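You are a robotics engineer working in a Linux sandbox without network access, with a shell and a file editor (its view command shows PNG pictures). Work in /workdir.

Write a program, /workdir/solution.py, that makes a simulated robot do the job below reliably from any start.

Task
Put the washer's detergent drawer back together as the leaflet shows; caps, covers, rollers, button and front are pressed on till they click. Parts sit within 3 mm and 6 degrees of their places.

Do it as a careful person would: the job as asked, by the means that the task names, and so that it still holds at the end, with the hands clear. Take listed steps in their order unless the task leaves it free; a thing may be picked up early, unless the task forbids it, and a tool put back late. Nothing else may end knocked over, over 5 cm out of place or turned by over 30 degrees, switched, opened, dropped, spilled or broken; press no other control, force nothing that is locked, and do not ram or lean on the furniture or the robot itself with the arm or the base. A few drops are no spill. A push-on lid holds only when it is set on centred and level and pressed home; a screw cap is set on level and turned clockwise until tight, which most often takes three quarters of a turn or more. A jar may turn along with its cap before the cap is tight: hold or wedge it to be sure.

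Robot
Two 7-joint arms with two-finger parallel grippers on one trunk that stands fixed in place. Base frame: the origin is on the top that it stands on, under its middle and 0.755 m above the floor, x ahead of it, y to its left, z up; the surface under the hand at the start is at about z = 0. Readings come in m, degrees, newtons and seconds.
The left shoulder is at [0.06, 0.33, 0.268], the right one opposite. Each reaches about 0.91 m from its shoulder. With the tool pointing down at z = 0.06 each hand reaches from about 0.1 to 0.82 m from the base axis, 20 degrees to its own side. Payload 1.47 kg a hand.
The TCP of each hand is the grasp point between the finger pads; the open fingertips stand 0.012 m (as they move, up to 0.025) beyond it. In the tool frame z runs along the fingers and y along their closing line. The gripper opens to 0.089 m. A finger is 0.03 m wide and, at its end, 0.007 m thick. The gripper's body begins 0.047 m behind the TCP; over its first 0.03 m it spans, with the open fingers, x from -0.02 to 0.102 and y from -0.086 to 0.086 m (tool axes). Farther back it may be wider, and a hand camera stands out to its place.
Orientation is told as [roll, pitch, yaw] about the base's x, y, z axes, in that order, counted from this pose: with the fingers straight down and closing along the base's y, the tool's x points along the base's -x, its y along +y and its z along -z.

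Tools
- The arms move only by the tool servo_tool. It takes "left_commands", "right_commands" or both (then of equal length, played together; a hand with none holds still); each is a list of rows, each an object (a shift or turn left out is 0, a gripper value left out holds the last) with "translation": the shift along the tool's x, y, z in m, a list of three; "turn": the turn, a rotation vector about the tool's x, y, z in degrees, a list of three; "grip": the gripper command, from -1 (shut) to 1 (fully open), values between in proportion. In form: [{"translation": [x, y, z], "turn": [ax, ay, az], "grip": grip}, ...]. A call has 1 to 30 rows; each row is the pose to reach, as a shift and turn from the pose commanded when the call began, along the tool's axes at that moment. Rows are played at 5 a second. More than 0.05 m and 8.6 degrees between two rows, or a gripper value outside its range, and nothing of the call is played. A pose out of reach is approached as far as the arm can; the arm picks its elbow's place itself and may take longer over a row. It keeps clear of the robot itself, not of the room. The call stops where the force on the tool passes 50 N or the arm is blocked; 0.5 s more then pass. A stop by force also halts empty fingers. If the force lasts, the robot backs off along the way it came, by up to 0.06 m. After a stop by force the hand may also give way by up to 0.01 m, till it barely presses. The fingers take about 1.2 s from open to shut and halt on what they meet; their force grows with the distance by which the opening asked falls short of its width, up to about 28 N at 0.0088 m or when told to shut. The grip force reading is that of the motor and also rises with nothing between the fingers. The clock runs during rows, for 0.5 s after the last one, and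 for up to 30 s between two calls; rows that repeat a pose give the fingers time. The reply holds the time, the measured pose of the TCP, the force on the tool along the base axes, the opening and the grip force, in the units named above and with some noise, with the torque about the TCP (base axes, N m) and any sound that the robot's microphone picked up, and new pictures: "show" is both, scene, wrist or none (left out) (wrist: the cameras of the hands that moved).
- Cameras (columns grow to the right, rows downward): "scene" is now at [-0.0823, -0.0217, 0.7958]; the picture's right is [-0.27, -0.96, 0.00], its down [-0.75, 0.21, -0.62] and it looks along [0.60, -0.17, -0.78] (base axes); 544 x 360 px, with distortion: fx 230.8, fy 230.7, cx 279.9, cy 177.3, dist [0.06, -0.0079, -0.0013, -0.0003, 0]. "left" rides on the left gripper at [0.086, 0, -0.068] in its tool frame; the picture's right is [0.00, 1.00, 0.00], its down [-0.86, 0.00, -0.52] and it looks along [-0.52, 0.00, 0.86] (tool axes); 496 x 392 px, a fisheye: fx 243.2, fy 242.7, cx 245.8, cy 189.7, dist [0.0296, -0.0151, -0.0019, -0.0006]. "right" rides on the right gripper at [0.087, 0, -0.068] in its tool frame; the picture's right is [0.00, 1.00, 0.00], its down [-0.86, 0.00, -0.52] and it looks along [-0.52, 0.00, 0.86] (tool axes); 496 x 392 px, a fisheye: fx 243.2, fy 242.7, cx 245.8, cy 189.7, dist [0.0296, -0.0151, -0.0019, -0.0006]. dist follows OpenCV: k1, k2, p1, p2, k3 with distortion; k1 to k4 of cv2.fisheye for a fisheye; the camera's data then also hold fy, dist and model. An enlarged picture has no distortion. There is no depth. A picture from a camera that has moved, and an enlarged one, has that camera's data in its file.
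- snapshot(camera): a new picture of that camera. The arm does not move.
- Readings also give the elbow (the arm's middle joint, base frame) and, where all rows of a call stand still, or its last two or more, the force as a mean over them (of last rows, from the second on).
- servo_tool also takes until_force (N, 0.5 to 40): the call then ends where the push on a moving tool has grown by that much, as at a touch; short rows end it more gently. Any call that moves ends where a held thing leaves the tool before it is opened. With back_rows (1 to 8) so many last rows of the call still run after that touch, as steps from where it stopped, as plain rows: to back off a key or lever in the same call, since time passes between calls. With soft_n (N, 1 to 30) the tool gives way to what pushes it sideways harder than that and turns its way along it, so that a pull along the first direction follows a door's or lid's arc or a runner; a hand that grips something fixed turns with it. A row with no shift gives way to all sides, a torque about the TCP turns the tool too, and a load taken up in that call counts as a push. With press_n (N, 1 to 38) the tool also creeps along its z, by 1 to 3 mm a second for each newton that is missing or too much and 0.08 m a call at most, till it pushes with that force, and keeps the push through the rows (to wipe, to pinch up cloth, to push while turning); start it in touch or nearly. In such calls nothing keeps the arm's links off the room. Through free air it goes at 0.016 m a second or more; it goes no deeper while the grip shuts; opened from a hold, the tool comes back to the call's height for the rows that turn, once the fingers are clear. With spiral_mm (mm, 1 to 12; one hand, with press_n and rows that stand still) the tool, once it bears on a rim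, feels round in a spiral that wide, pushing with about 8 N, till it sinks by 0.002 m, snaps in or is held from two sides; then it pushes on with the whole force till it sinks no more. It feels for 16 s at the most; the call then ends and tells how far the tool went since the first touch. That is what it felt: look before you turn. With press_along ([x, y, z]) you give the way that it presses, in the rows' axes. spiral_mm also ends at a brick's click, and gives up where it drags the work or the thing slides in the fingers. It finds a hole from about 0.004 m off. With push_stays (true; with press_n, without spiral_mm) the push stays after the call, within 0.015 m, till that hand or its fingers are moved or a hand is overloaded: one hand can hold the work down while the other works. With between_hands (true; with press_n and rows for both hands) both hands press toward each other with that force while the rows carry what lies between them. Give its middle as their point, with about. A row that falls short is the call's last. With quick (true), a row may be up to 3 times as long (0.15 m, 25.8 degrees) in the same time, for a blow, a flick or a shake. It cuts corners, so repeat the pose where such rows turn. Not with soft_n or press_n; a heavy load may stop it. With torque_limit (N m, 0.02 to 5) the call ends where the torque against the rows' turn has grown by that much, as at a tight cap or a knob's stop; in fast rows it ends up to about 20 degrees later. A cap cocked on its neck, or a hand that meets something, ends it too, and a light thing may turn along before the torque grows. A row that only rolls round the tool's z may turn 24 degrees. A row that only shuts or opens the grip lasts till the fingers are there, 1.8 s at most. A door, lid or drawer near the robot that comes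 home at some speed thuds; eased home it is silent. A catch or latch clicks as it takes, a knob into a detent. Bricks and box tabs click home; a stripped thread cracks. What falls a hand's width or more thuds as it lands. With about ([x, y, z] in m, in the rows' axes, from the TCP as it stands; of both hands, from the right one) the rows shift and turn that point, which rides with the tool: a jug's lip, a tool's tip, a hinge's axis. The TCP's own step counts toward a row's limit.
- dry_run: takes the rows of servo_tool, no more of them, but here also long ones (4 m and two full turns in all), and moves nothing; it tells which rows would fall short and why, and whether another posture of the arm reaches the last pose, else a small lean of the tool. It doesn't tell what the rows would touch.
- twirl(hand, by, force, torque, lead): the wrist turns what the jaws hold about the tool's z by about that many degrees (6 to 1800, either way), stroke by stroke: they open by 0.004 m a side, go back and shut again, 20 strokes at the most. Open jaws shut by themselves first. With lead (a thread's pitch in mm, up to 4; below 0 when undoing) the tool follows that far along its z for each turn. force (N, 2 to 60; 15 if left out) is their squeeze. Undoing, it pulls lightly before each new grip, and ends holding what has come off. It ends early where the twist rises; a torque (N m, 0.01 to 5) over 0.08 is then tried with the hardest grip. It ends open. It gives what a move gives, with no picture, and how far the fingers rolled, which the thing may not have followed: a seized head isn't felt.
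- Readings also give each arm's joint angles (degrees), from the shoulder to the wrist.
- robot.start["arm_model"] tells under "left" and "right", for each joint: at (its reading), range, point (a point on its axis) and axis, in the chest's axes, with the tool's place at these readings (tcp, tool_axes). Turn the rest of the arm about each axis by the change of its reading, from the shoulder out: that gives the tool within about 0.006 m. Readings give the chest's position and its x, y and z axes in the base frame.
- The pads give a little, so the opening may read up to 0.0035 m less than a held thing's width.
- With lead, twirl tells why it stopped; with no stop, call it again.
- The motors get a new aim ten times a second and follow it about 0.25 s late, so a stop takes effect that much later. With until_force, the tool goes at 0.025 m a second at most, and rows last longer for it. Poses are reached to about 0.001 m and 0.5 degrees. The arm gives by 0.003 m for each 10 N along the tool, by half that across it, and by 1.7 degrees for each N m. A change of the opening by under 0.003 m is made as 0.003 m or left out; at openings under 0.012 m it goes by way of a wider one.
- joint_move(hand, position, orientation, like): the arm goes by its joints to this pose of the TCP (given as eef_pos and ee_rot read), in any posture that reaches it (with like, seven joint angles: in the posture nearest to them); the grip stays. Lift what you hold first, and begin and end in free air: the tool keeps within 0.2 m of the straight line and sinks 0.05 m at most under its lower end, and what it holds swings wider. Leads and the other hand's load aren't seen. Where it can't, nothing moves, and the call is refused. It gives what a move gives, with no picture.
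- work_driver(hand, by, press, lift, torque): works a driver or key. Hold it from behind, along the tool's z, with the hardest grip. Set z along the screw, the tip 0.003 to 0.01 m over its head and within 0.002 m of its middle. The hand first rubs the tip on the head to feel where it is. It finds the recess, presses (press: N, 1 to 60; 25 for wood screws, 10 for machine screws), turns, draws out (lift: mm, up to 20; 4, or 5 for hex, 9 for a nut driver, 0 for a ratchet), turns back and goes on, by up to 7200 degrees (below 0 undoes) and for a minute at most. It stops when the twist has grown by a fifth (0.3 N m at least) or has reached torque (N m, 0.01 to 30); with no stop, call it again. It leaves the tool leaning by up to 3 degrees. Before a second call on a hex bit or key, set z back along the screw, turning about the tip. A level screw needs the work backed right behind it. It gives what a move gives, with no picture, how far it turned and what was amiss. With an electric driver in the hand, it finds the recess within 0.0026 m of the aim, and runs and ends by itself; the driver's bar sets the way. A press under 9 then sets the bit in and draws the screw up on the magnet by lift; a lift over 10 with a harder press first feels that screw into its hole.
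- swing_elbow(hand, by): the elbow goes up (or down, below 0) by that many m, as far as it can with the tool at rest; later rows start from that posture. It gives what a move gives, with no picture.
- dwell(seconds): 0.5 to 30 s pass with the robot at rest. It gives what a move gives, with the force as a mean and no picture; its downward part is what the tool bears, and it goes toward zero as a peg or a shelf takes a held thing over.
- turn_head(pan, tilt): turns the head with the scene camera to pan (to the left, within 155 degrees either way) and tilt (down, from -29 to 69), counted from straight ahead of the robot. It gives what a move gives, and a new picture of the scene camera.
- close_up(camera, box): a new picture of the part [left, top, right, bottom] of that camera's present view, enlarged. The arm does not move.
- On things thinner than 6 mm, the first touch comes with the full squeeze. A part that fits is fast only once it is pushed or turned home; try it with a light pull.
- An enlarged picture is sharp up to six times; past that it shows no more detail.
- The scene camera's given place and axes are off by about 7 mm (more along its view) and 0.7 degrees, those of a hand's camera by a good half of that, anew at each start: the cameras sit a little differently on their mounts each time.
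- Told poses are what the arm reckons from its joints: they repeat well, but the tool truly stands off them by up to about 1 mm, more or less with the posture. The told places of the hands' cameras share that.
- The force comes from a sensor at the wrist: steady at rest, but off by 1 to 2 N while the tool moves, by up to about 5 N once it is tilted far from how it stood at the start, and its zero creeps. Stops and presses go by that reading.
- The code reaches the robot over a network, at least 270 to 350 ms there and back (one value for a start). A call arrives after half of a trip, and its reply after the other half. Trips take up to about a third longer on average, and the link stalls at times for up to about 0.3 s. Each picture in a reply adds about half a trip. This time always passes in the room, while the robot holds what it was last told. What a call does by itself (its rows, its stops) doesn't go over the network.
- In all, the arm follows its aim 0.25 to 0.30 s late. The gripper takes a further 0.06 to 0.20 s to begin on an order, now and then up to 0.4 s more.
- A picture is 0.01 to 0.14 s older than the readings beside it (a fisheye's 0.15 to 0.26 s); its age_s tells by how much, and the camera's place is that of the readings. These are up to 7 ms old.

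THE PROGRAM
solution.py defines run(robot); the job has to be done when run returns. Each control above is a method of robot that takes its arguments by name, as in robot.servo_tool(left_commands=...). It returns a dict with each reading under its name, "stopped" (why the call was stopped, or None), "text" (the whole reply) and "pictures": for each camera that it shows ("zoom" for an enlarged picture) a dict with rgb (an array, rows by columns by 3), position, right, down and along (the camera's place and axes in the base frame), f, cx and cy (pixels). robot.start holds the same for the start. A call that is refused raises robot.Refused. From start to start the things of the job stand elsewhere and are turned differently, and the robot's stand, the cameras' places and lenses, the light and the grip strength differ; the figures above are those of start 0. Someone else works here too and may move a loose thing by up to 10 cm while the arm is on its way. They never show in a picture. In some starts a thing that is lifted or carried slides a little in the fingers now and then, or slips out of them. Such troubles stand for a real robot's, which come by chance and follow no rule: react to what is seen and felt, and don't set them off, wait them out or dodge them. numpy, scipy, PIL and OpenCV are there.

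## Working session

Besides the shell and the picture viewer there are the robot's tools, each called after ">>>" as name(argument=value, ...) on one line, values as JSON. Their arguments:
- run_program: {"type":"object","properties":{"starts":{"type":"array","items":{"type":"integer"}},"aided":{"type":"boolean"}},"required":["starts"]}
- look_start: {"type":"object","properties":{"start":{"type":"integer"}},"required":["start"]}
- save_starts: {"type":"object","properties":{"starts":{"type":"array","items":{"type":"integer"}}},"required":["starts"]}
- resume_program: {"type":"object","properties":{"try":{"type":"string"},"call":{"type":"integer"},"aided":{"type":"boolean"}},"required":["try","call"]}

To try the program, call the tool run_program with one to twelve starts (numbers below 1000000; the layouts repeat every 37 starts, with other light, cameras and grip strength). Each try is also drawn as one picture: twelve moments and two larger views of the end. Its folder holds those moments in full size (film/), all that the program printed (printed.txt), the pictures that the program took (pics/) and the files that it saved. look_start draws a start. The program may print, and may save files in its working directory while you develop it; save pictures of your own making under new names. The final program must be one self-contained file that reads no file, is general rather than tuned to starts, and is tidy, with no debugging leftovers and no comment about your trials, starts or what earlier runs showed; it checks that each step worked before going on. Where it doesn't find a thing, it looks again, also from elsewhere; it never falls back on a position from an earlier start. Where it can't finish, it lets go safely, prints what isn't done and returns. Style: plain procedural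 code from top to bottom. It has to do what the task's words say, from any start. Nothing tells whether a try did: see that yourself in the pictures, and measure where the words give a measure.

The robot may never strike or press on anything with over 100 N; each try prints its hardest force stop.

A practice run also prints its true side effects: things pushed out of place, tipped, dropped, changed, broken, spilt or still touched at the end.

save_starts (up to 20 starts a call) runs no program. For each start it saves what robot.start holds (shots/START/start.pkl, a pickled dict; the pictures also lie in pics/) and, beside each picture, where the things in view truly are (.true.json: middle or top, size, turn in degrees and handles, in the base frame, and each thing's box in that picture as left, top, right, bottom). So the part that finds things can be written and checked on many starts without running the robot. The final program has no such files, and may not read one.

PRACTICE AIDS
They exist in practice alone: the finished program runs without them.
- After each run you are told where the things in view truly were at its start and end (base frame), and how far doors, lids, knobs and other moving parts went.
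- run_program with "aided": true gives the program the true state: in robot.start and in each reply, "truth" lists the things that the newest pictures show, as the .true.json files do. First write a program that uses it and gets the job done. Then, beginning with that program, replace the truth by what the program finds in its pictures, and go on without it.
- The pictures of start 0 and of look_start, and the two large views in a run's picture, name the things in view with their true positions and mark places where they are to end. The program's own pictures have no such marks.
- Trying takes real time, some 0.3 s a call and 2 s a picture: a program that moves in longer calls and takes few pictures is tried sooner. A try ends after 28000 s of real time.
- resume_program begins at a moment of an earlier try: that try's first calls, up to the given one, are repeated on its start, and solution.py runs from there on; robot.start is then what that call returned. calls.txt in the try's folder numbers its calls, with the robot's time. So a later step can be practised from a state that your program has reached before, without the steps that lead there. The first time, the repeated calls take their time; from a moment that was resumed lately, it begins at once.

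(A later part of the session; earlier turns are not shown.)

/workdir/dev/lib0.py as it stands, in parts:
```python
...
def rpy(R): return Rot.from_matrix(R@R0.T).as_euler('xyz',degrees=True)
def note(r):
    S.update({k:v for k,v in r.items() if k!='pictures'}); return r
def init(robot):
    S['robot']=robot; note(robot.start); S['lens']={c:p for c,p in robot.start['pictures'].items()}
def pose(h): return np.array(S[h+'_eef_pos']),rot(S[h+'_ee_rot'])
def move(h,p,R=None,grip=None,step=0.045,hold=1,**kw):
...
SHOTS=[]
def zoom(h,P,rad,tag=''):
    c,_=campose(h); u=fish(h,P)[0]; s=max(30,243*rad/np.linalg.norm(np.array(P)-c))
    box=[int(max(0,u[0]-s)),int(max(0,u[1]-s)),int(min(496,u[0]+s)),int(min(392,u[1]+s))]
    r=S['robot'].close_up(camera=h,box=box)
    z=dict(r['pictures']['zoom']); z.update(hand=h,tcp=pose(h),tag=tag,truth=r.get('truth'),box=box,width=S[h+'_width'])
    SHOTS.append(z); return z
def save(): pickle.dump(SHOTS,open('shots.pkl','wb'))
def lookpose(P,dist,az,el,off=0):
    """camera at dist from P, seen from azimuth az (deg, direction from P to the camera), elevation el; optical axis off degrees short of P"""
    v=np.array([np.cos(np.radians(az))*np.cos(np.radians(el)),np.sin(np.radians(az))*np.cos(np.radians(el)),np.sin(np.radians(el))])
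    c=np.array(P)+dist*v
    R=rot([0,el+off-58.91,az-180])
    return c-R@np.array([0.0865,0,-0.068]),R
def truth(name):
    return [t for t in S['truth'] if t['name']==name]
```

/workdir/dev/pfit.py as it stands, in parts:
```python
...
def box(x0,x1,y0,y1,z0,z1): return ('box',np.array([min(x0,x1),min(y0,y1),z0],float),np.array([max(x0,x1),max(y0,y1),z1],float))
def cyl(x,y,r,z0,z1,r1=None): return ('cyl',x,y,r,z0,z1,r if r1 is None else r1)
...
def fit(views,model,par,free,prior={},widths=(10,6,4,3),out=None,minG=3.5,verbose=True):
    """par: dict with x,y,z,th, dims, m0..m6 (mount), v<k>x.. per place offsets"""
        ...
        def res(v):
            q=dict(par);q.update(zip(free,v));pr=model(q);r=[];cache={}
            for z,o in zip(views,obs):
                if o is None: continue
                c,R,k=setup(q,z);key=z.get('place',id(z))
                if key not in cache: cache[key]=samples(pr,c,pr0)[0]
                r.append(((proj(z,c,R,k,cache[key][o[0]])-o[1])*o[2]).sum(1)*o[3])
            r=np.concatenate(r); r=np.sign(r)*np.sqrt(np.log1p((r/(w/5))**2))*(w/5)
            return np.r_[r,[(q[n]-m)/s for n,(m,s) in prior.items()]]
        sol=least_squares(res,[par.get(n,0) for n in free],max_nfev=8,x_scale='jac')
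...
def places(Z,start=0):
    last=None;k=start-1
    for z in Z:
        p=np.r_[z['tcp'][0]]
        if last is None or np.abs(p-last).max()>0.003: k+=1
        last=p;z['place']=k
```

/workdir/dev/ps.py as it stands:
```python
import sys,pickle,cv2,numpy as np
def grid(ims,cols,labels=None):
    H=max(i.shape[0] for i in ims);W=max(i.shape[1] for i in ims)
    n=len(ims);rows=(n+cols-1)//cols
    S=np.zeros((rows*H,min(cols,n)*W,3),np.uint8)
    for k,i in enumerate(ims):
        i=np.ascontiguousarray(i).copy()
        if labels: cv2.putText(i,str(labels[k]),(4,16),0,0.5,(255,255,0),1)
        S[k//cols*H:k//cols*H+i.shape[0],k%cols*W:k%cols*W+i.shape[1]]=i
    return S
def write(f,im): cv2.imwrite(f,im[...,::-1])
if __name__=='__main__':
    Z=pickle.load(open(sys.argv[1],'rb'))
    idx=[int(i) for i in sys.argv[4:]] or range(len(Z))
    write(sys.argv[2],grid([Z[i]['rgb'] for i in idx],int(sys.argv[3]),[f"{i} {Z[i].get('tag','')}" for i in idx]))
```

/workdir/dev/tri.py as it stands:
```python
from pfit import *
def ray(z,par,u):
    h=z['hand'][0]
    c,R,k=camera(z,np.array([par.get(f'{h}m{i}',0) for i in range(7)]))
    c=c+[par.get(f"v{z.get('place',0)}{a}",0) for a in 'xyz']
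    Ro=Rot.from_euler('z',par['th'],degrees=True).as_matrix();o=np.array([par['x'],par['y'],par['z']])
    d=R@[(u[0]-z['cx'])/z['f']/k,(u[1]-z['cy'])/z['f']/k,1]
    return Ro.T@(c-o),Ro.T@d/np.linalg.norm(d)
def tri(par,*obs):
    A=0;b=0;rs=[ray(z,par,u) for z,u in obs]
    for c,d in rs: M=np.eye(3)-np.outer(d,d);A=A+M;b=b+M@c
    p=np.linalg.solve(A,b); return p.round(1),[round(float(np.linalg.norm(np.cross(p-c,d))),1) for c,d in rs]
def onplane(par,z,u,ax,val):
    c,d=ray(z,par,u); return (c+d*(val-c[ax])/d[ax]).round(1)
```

View /workdir/dev/a.png

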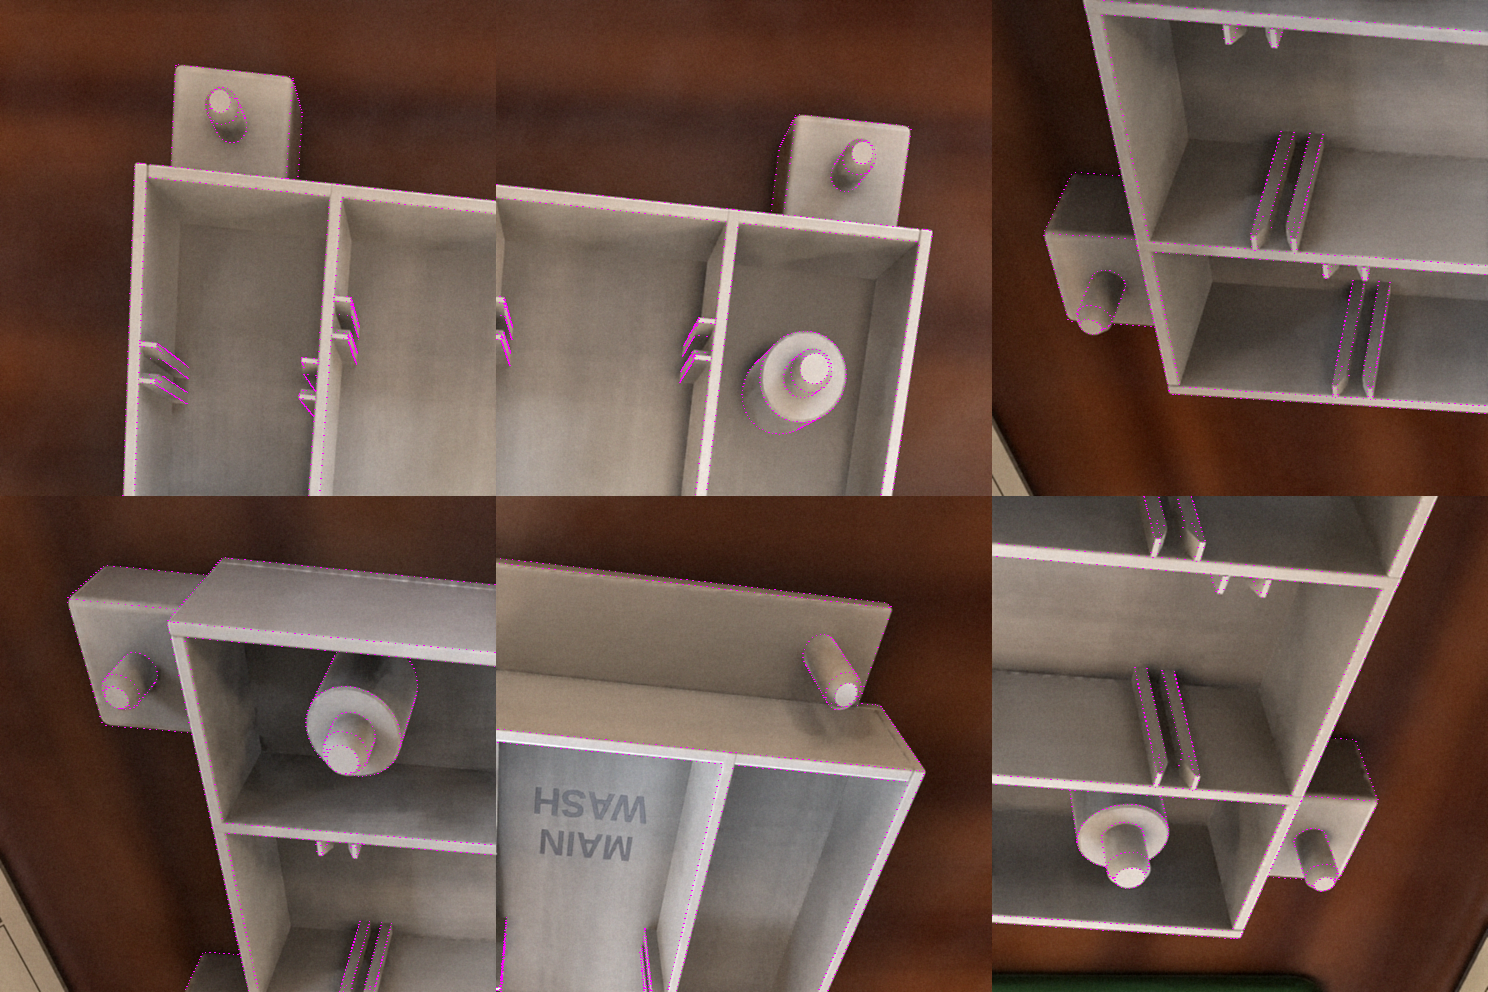

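```bash
cd /workdir/dev; cat > f4.py <<'E'
from pfit import *
from tri import *
Z=pickle.load(open('../runs/005_start5/shots.pkl','rb'));places(Z,10)
dp=pickle.load(open('drawer_par.pkl','rb'))
M={k:v for k,v in dp.items() if k.startswith('rm')}
def tag(t): return [z for z in Z if z['tag'] in t.split()]
def show(par,free): print({k:round(float(par[k]),2) for k in free})
def plate(p): return [box(-p['t'],p['t'],-p['w'],p['w'],4,p['h']),box(-p['t'],p['t'],-p['tw'],p['tw'],p['h'],p['H']),box(2,p['o'],-p['hw'],p['hw'],0,p['hh']),box(-2,-p['o'],-p['hw'],p['hw'],0,p['hh'])]
def roller(p): return [cyl(0,0,p['R'],0,p['H']),('ring',0,0,p['r1'],p['H']),('ring',0,0,p['r0'],p['h0'])]
def front(p): return [box(-p['t'],p['t'],-p['w'],p['w'],p['h'],p['H']),box(p['a0'],p['a1'],-p['w1'],p['w1'],0,p['h'])]
if __name__=='__main__':
    ims=[]
    for n,x,y,w in[('gate',513,-534,27),('div',514,-379,21)]:
        out=[None];par=dict(M,x=x,y=y,z=5,th=0,t=1.5,w=w,h=40,tw=13,H=60,o=5,hw=15,hh=12)
        par=fit(tag(n),plate,par,['x','y','th','rx','ry'],widths=(14,8),verbose=False)
        fr='x y th t w h tw H o hw hh rx ry'.split();par=fit(tag(n),plate,par,fr,widths=(12,8,5,3),out=out,verbose=False);show(par,fr);ims+=out[2:3]
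    out=[None];par=dict(M,x=579,y=-461,z=5,th=0,R=12,H=14,r1=5.5,r0=4.2,h0=12.5)
    fr='x y R H r1 r0 h0'.split();par=fit(tag('roll'),roller,par,fr,widths=(12,8,5,3),out=out,verbose=False);show(par,fr);ims+=out[1:2]
    out=[None];par=dict(M,x=446,y=-459,z=5,th=0,t=11,w=88,h=32,H=70,a0=-11,a1=11,w1=86)
    fr='x y th t w h H a0 a1 w1'.split();par=fit(tag('front frontA frontB'),front,par,fr,widths=(12,8,5,3),out=out,verbose=False);show(par,fr);ims+=[out[i] for i in(4,7,10,11,13)]+[Z[-1]['rgb']]
    write('a.png',grid(ims,3))
E
time python3 f4.py
```

```text
{'x': 512.94, 'y': -533.66, 'th': -0.09, 't': 1.48, 'w': 27.14, 'h': 37.99, 'tw': 12.68, 'H': 59.61, 'o': 5.87, 'hw': 15.81, 'hh': 11.72, 'rx': 0.09, 'ry': -0.04}
{'x': 513.62, 'y': -378.5, 'th': -0.29, 't': 1.42, 'w': 21.14, 'h': 37.87, 'tw': 12.58, 'H': 59.52, 'o': 5.89, 'hw': 15.82, 'hh': 11.54, 'rx': -0.08, 'ry': 0.02}
{'x': 578.32, 'y': -460.91, 'R': 12.01, 'H': 14.19, 'r1': 5.31, 'r0': 4.2, 'h0': 12.5}
{'x': 445.14, 'y': -458.23, 'th': -0.33, 't': 10.98, 'w': 87.57, 'h': 30.5, 'H': 68.7, 'a0': -11.08, 'a1': 10.97, 'w1': 87.91}/workdir/dev/pfit.py:52: RuntimeWarning: invalid value encountered in arccos
  g=np.arctan2(c[1]-p[2],c[0]-p[1]);w=np.arccos(min(1,p[3]/np.hypot(c[1]-p[2],c[0]-p[1])))

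real	0m10.231s
user	0m14.947s
sys	0m0.305s
```

View /workdir/dev/a.png

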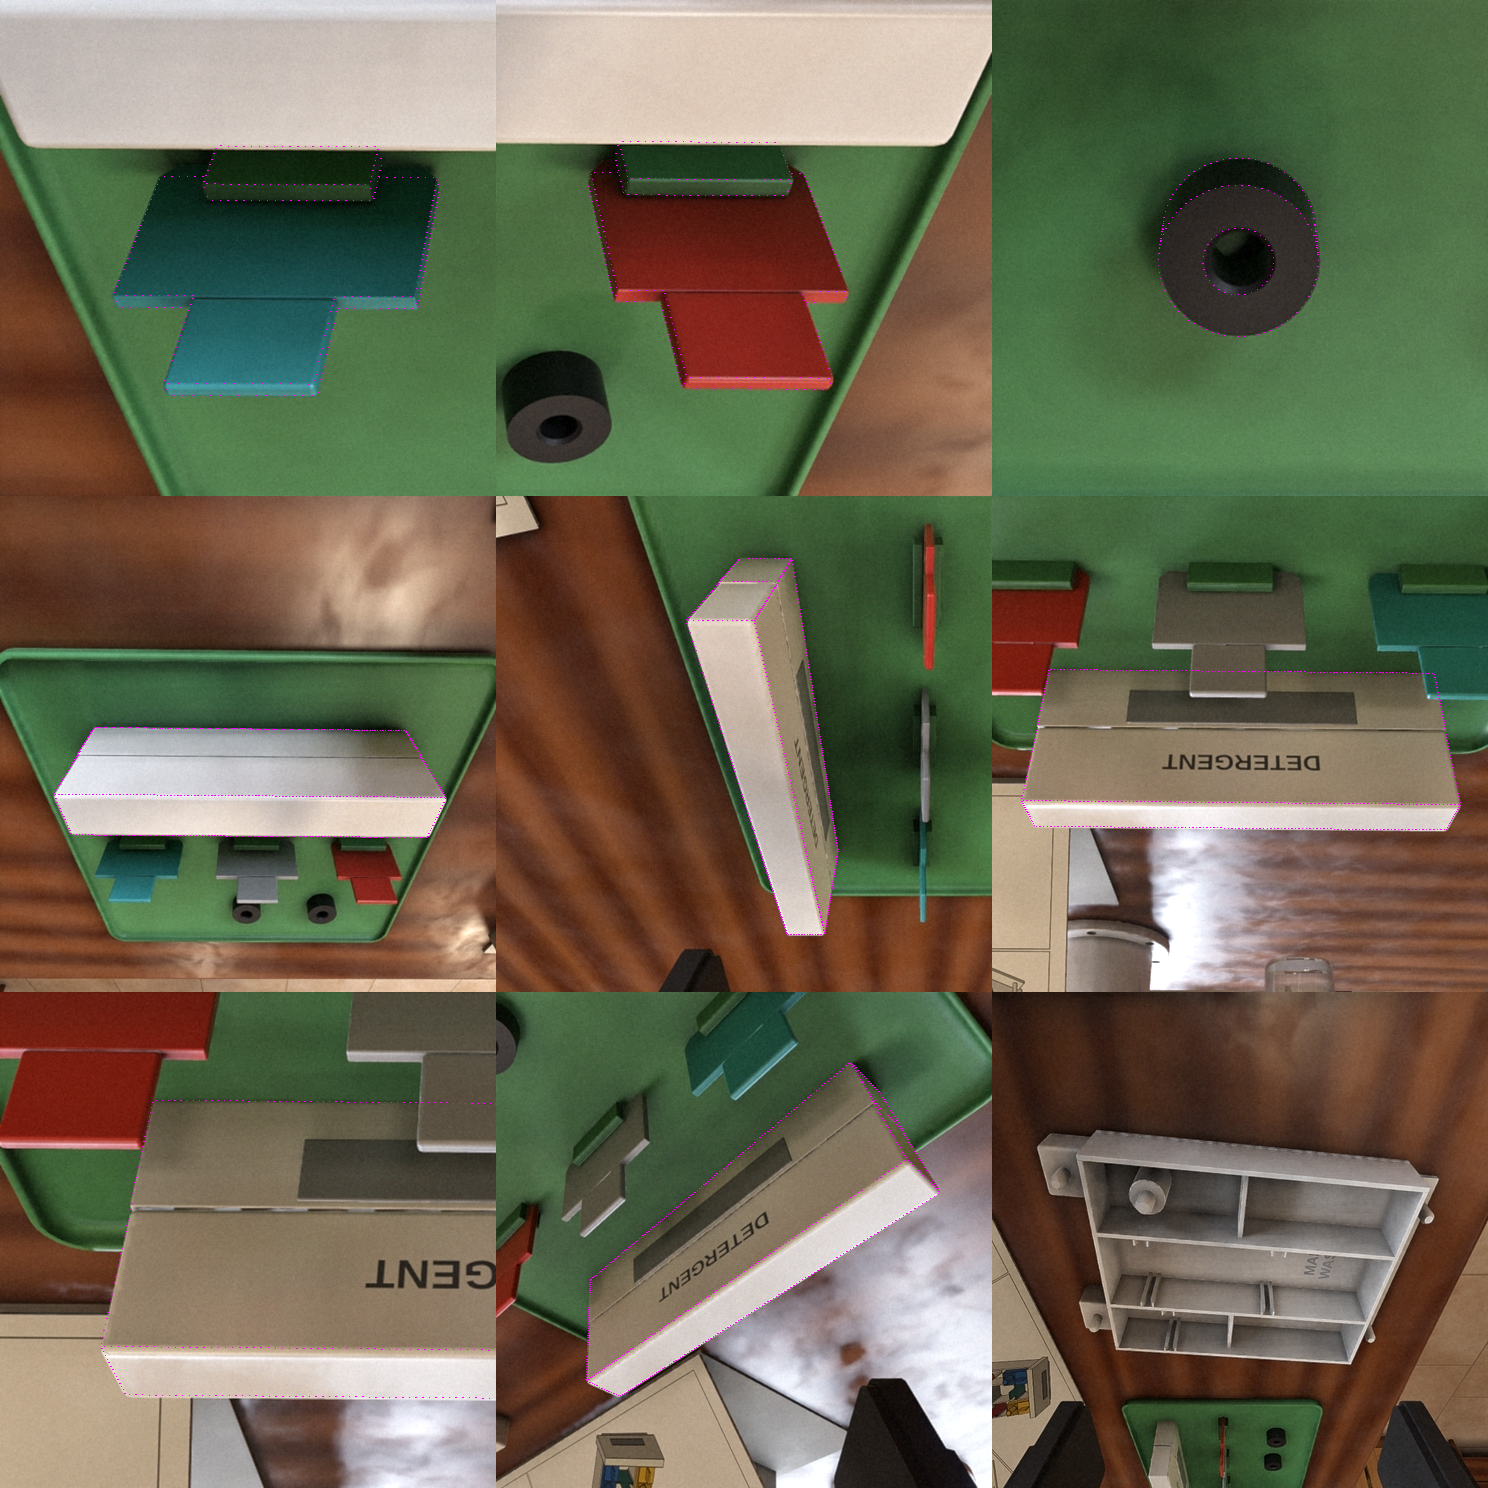

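```bash
cd /workdir/dev; cat > f5.py <<'E'
from f4 import *
def cupb(p):
    L,W,H,t=p['L'],p['W'],p['H'],p['t']
    return [box(-L,L,-W,W,0,2),box(-L,L,W-t,W,0,H),box(-L,L,-W,-W+t,0,H),box(-L,-L+t,-W,W,0,H),box(L-t,L,-W,W,0,H)]
def cup(p): return cupb(p)+[box(p['c0'],p['c1'],-p['W']+p['t'],p['W']-p['t'],0,p['cz']),cyl(p['pu'],0,p['pr'],2,p['pz']-2),cyl(p['pu'],0,p['pr'],p['pz']-2,p['pz'],p['pr1'])]
def cap(p): return [cyl(0,0,p['R'],0,p['h']),cyl(0,0,p['R'],p['h'],p['H'],p['r']),('ring',0,0,p['R']+.05,p['g'])]
def cover(p): return [box(-p['l0'],p['l0'],-p['w0'],p['w0'],0,p['z0']),box(-p['L'],p['L'],-p['W'],p['W'],p['z0'],p['z1']),box(-p['fl'],p['fl'],-p['ft'],p['ft'],p['z1'],p['H'])]
def btn(p): return [cyl(0,0,p['r'],0,p['z0']),cyl(0,0,p['R'],p['z0'],p['z1']),cyl(0,0,p['R'],p['z1'],p['H'],p['R1'])]
ims=[]
m=[f'lm{i}' for i in range(6)]
par=dict(x=475,y=133,z=5,th=0,L=50,W=21.5,H=52,t=2.4)
par=fit(tag('bcup'),cupb,par,['x','y','th']+m,{k:(0,3) for k in m},widths=(30,25,20,14,10,6,4,3),verbose=False);show(par,['x','y','th']+m)
par.update(c0=-6,c1=-4,cz=52,pu=-27,pr=4,pz=42,pr1=2.7,y=60)
out=[None];fr='x y th L W H t c0 c1 cz pu pr pz pr1'.split();par=fit(tag('ycup'),cup,par,['x','y','th'],widths=(10,5),verbose=False);par=fit(tag('ycup'),cup,par,fr+m,widths=(12,8,5,3),out=out,verbose=False);show(par,fr+m);ims+=[out[1],out[2],out[5]]
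M={k:par[k] for k in m}
out=[None];par=dict(M,x=493,y=207,z=5,th=0,R=9,h=60,H=62,r=7.4,g=40)
fr='x y R h H r g'.split();par=fit(tag('ycap'),cap,par,fr,widths=(12,8,5,3),out=out,verbose=False);show(par,fr);ims+=out[2:3]
out=[None];par=dict(M,x=578,y=64,z=5,th=0,l0=25,w0=18.5,z0=6,L=28,W=21.5,z1=8,fl=15,ft=2,H=26)
fr='x y th l0 w0 z0 L W z1 fl ft H'.split();par=fit(tag('ycov'),cover,par,fr,widths=(12,8,5,3),out=out,verbose=False);show(par,fr);ims+=out[3:6]
out=[None];par=dict(M,x=570,y=215,z=5,th=0,r=11,z0=16,R=14.5,z1=26.5,H=28,R1=13)
fr='x y r z0 R z1 H R1'.split();par=fit(tag('btn'),btn,par,fr,widths=(12,8,5,3),out=out,verbose=False);show(par,fr);ims+=out[3:5]
write('a.png',grid(ims,3))
E
time python3 f5.py
```

```text
{'x': 474.57, 'y': 132.68, 'th': -0.08, 'lm0': -0.18, 'lm1': 2.67, 'lm2': -7.7, 'lm3': 0.02, 'lm4': 0.04, 'lm5': 0.06}Traceback (most recent call last):
  File "/workdir/dev/f5.py", line 14, in <module>
    out=[None];fr='x y th L W H t c0 c1 cz pu pr pz pr1'.split();par=fit(tag('ycup'),cup,par,['x','y','th'],widths=(10,5),verbose=False);par=fit(tag('ycup'),cup,par,fr+m,widths=(12,8,5,3),out=out,verbose=False);show(par,fr+m);ims+=[out[1],out[2],out[5]]
                                                                                                                                             ~~~^^^^^^^^^^^^^^^^^^^^^^^^^^^^^^^^^^^^^^^^^^^^^^^^^^^^^^^^^^^^^^^^^^
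  File "/workdir/dev/pfit.py", line 93, in fit
    c,R,k=setup(par,z);P,T,_,_,I=samples(pr0,c,pr0);ok=usable(pr0,c)
                                 ~~~~~~~^^^^^^^^^^^
  File "/workdir/dev/pfit.py", line 38, in samples
    n=max(1,int((p0[2][ax]-p0[1][ax])/step)); t=(np.arange(n)+.5)/n
                                                 ~~~~~~~~~^^^
numpy._core._exceptions._ArrayMemoryError: Unable to allocate 35.4 GiB for an array with shape (4756169125,) and data type int64

real	0m10.922s
user	0m15.680s
sys	0m0.151s
```

View /workdir/dev/a.png

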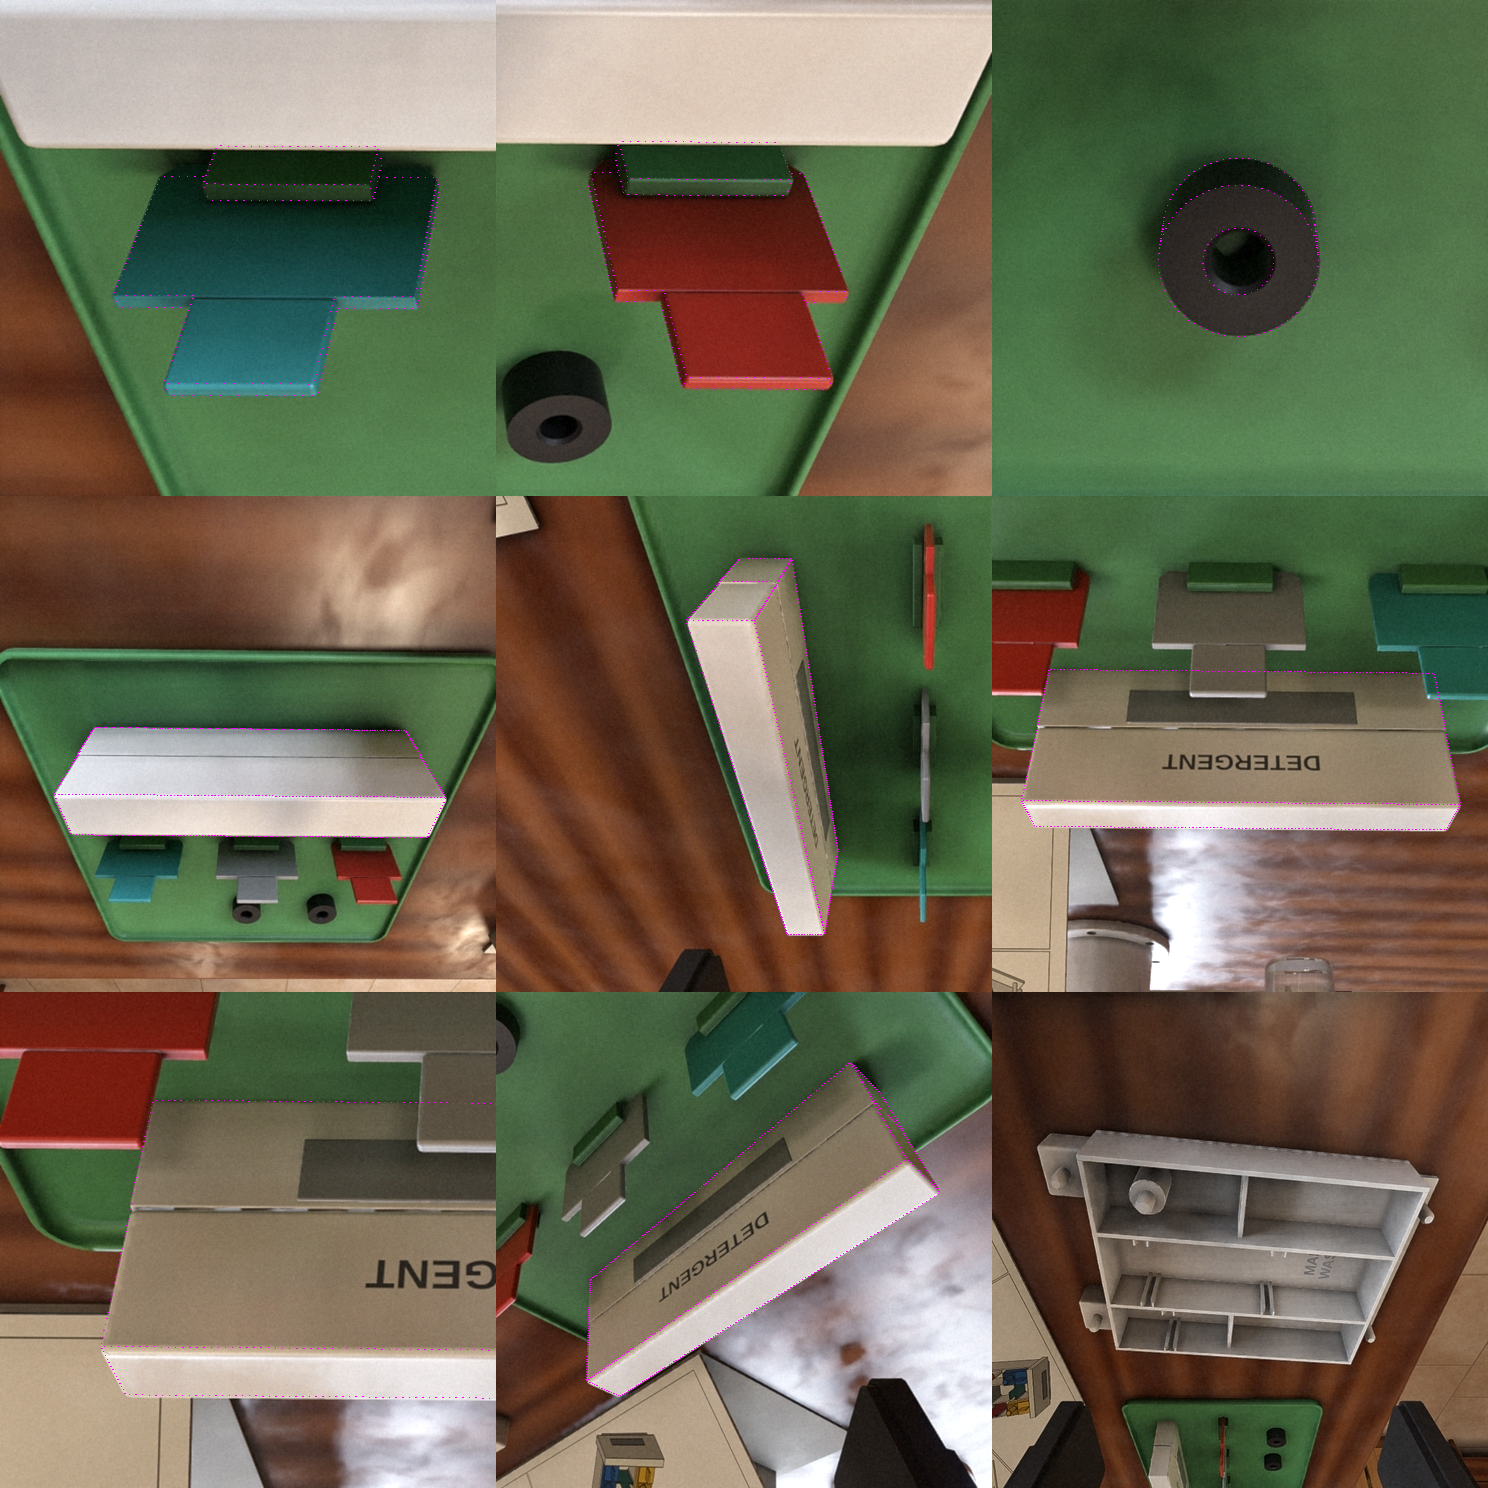

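```bash
cd /workdir/dev; sed -i "s|return np.r_\[r,\[(q\[n\]-m)/s for n,(m,s) in prior.items()\]\]|return np.r_[r,[(q[n]-m)/s for n,(m,s) in prior.items()],[(q[n]-par.get(n,0))/3 for n in free]]|" pfit.py; sed -i 's/c0=-6,c1=-4/c0=-7,c1=-5/' f5.py; time python3 f5.py
```

```text
{'x': 474.57, 'y': 132.67, 'th': -0.08, 'lm0': -0.19, 'lm1': 2.67, 'lm2': -7.7, 'lm3': 0.02, 'lm4': 0.04, 'lm5': 0.06}
{'x': 473.42, 'y': 55.32, 'th': 0.2, 'L': 52.37, 'W': 22.36, 'H': 53.74, 't': 2.49, 'c0': -6.15, 'c1': -6.24, 'cz': 53.74, 'pu': -29.37, 'pr': 5.17, 'pz': 43.53, 'pr1': 3.67, 'lm0': -0.98, 'lm1': 4.19, 'lm2': -19.07, 'lm3': -0.2, 'lm4': 0.25, 'lm5': -0.13}
{'x': 491.74, 'y': 210.1, 'R': 9.48, 'h': 62.96, 'H': 63.04, 'r': 9.49, 'g': 39.54}
{'x': 578.54, 'y': 63.82, 'th': 0.14, 'l0': 26.42, 'w0': 19.06, 'z0': 4.54, 'L': 26.51, 'W': 20.5, 'z1': 8.71, 'fl': 14.03, 'ft': 2.04, 'H': 25.71}
{'x': 571.22, 'y': 216.51, 'r': 11.21, 'z0': 17.78, 'R': 14.94, 'z1': 27.31, 'H': 27.98, 'R1': 13.71}
real	0m17.207s
user	0m23.786s
sys	0m0.232s
```

```bash
cd /workdir/dev; python3 - <<'E'
s=open('f5.py').read()
s=s.replace("par=fit(tag('ycup'),cup,par,['x','y','th'],widths=(10,5),verbose=False);par=fit(tag('ycup'),cup,par,fr+m,widths=(12,8,5,3),out=out,verbose=False);show(par,fr+m)","par=fit(tag('ycup'),cupb,par,['x','y','th'],widths=(20,10,5),verbose=False);show(par,['x','y']);par=fit(tag('ycup'),cup,par,fr,widths=(8,5,3),out=out,verbose=False);show(par,fr+m)")
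s=s.replace("c0=-7,c1=-5","c0=-7.5,c1=-5.5").replace("pu=-27,pr=4,pz=42,pr1=2.7,y=60","pu=-28,pr=5,pz=42,pr1=3.5,y=60")
s=s.replace("par=fit(tag('ycap'),cap,par,fr,widths=(12,8,5,3)","par=fit(tag('ycap'),cap,par,['x','y'],widths=(20,12,8));par=fit(tag('ycap'),cap,par,fr,widths=(8,5,3)")
open('f5.py','w').write(s)
E
python3 f5.py
```

```text
{'x': 474.57, 'y': 132.67, 'th': -0.08, 'lm0': -0.19, 'lm1': 2.67, 'lm2': -7.7, 'lm3': 0.02, 'lm4': 0.04, 'lm5': 0.06}
{'x': 474.5, 'y': 58.94}
{'x': 474.5, 'y': 58.95, 'th': -0.04, 'L': 50.14, 'W': 21.44, 'H': 51.94, 't': 2.36, 'c0': -6.05, 'c1': -6.04, 'cz': 52.15, 'pu': -28.36, 'pr': 4.97, 'pz': 41.88, 'pr1': 3.49, 'lm0': -0.19, 'lm1': 2.67, 'lm2': -7.7, 'lm3': 0.02, 'lm4': 0.04, 'lm5': 0.06}
20 1391 2.528
12 1392 1.838
8 1383 1.44
{'x': 492.76, 'y': 207.28, 'R': 9.1, 'h': 60.9, 'H': 62.37, 'r': 7.54, 'g': 39.5}
{'x': 578.42, 'y': 62.86, 'th': -0.03, 'l0': 24.65, 'w0': 18.22, 'z0': 6.91, 'L': 28.03, 'W': 21.47, 'z1': 9.39, 'fl': 15.24, 'ft': 1.9, 'H': 25.01}
{'x': 570.51, 'y': 215.26, 'r': 11.15, 'z0': 17.57, 'R': 15.13, 'z1': 26.75, 'H': 28.35, 'R1': 13.6}
```

View /workdir/dev/a.png

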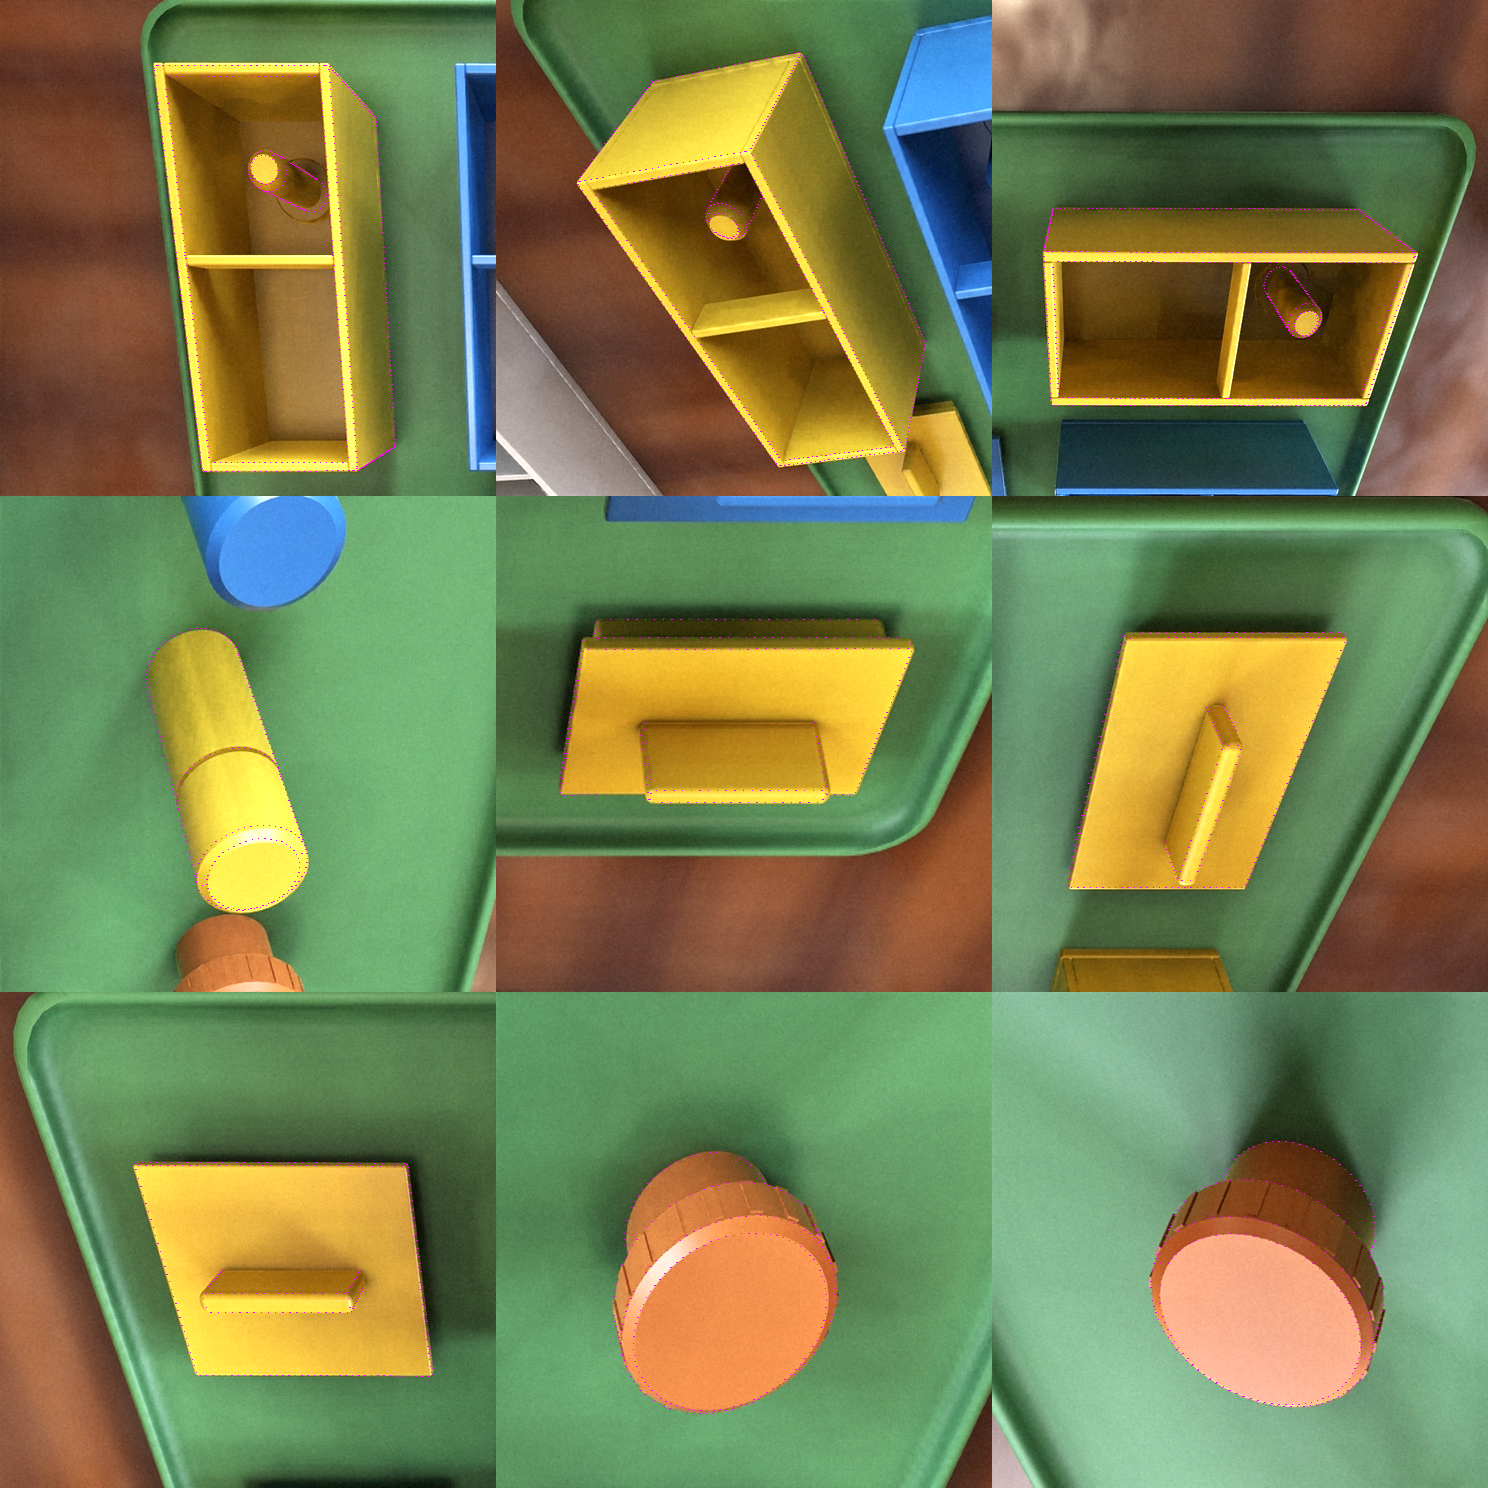

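```bash
cd /workdir; cat > solution.py <<'E'
import sys; sys.path.insert(0,'/workdir/dev')
from lib0 import *
def view(robot,h,C,dist,az,el,off=-10):
    p,R=lookpose(C,dist,az,el,off=off)
    p0,Ra=pose(h)
    move(h,[p0[0],p0[1],0.4])
    try:
        r=note(robot.joint_move(hand=h,position=[float(p[0]),float(p[1]),0.4],orientation=list(map(float,rpy(R)))))
    except robot.Refused as e:
        print('refused',az,el,e); return False
    r=move(h,p,R); print(h,az,el,p,r[h+'_eef_pos'],r[h+'_joint angles'],r['stopped'])
    return True
def run(robot):
    init(robot)
    t=truth('detergent drawer leaflet')[0]; print(t)
    C=np.array(t['centre'])
    for h,az,el,d in [('left',90,25,0.45),('left',135,30,0.45),('left',50,30,0.42),('right',-90,25,0.45),('right',-50,35,0.42),('right',-130,35,0.42)]:
        if view(robot,h,C,d,az,el): zoom(h,C,0.25,f'{h}{az}')
    r=robot.turn_head(pan=float(np.degrees(np.arctan2(C[1],C[0]+.08))),tilt=55)
    r=robot.close_up(camera='scene',box=[190,90,370,270]); z=dict(r['pictures']['zoom']); z.update(hand='scene',tcp=pose('left'),tag='scene'); SHOTS.append(z)
    save()
E
```

```text
(no output)
```

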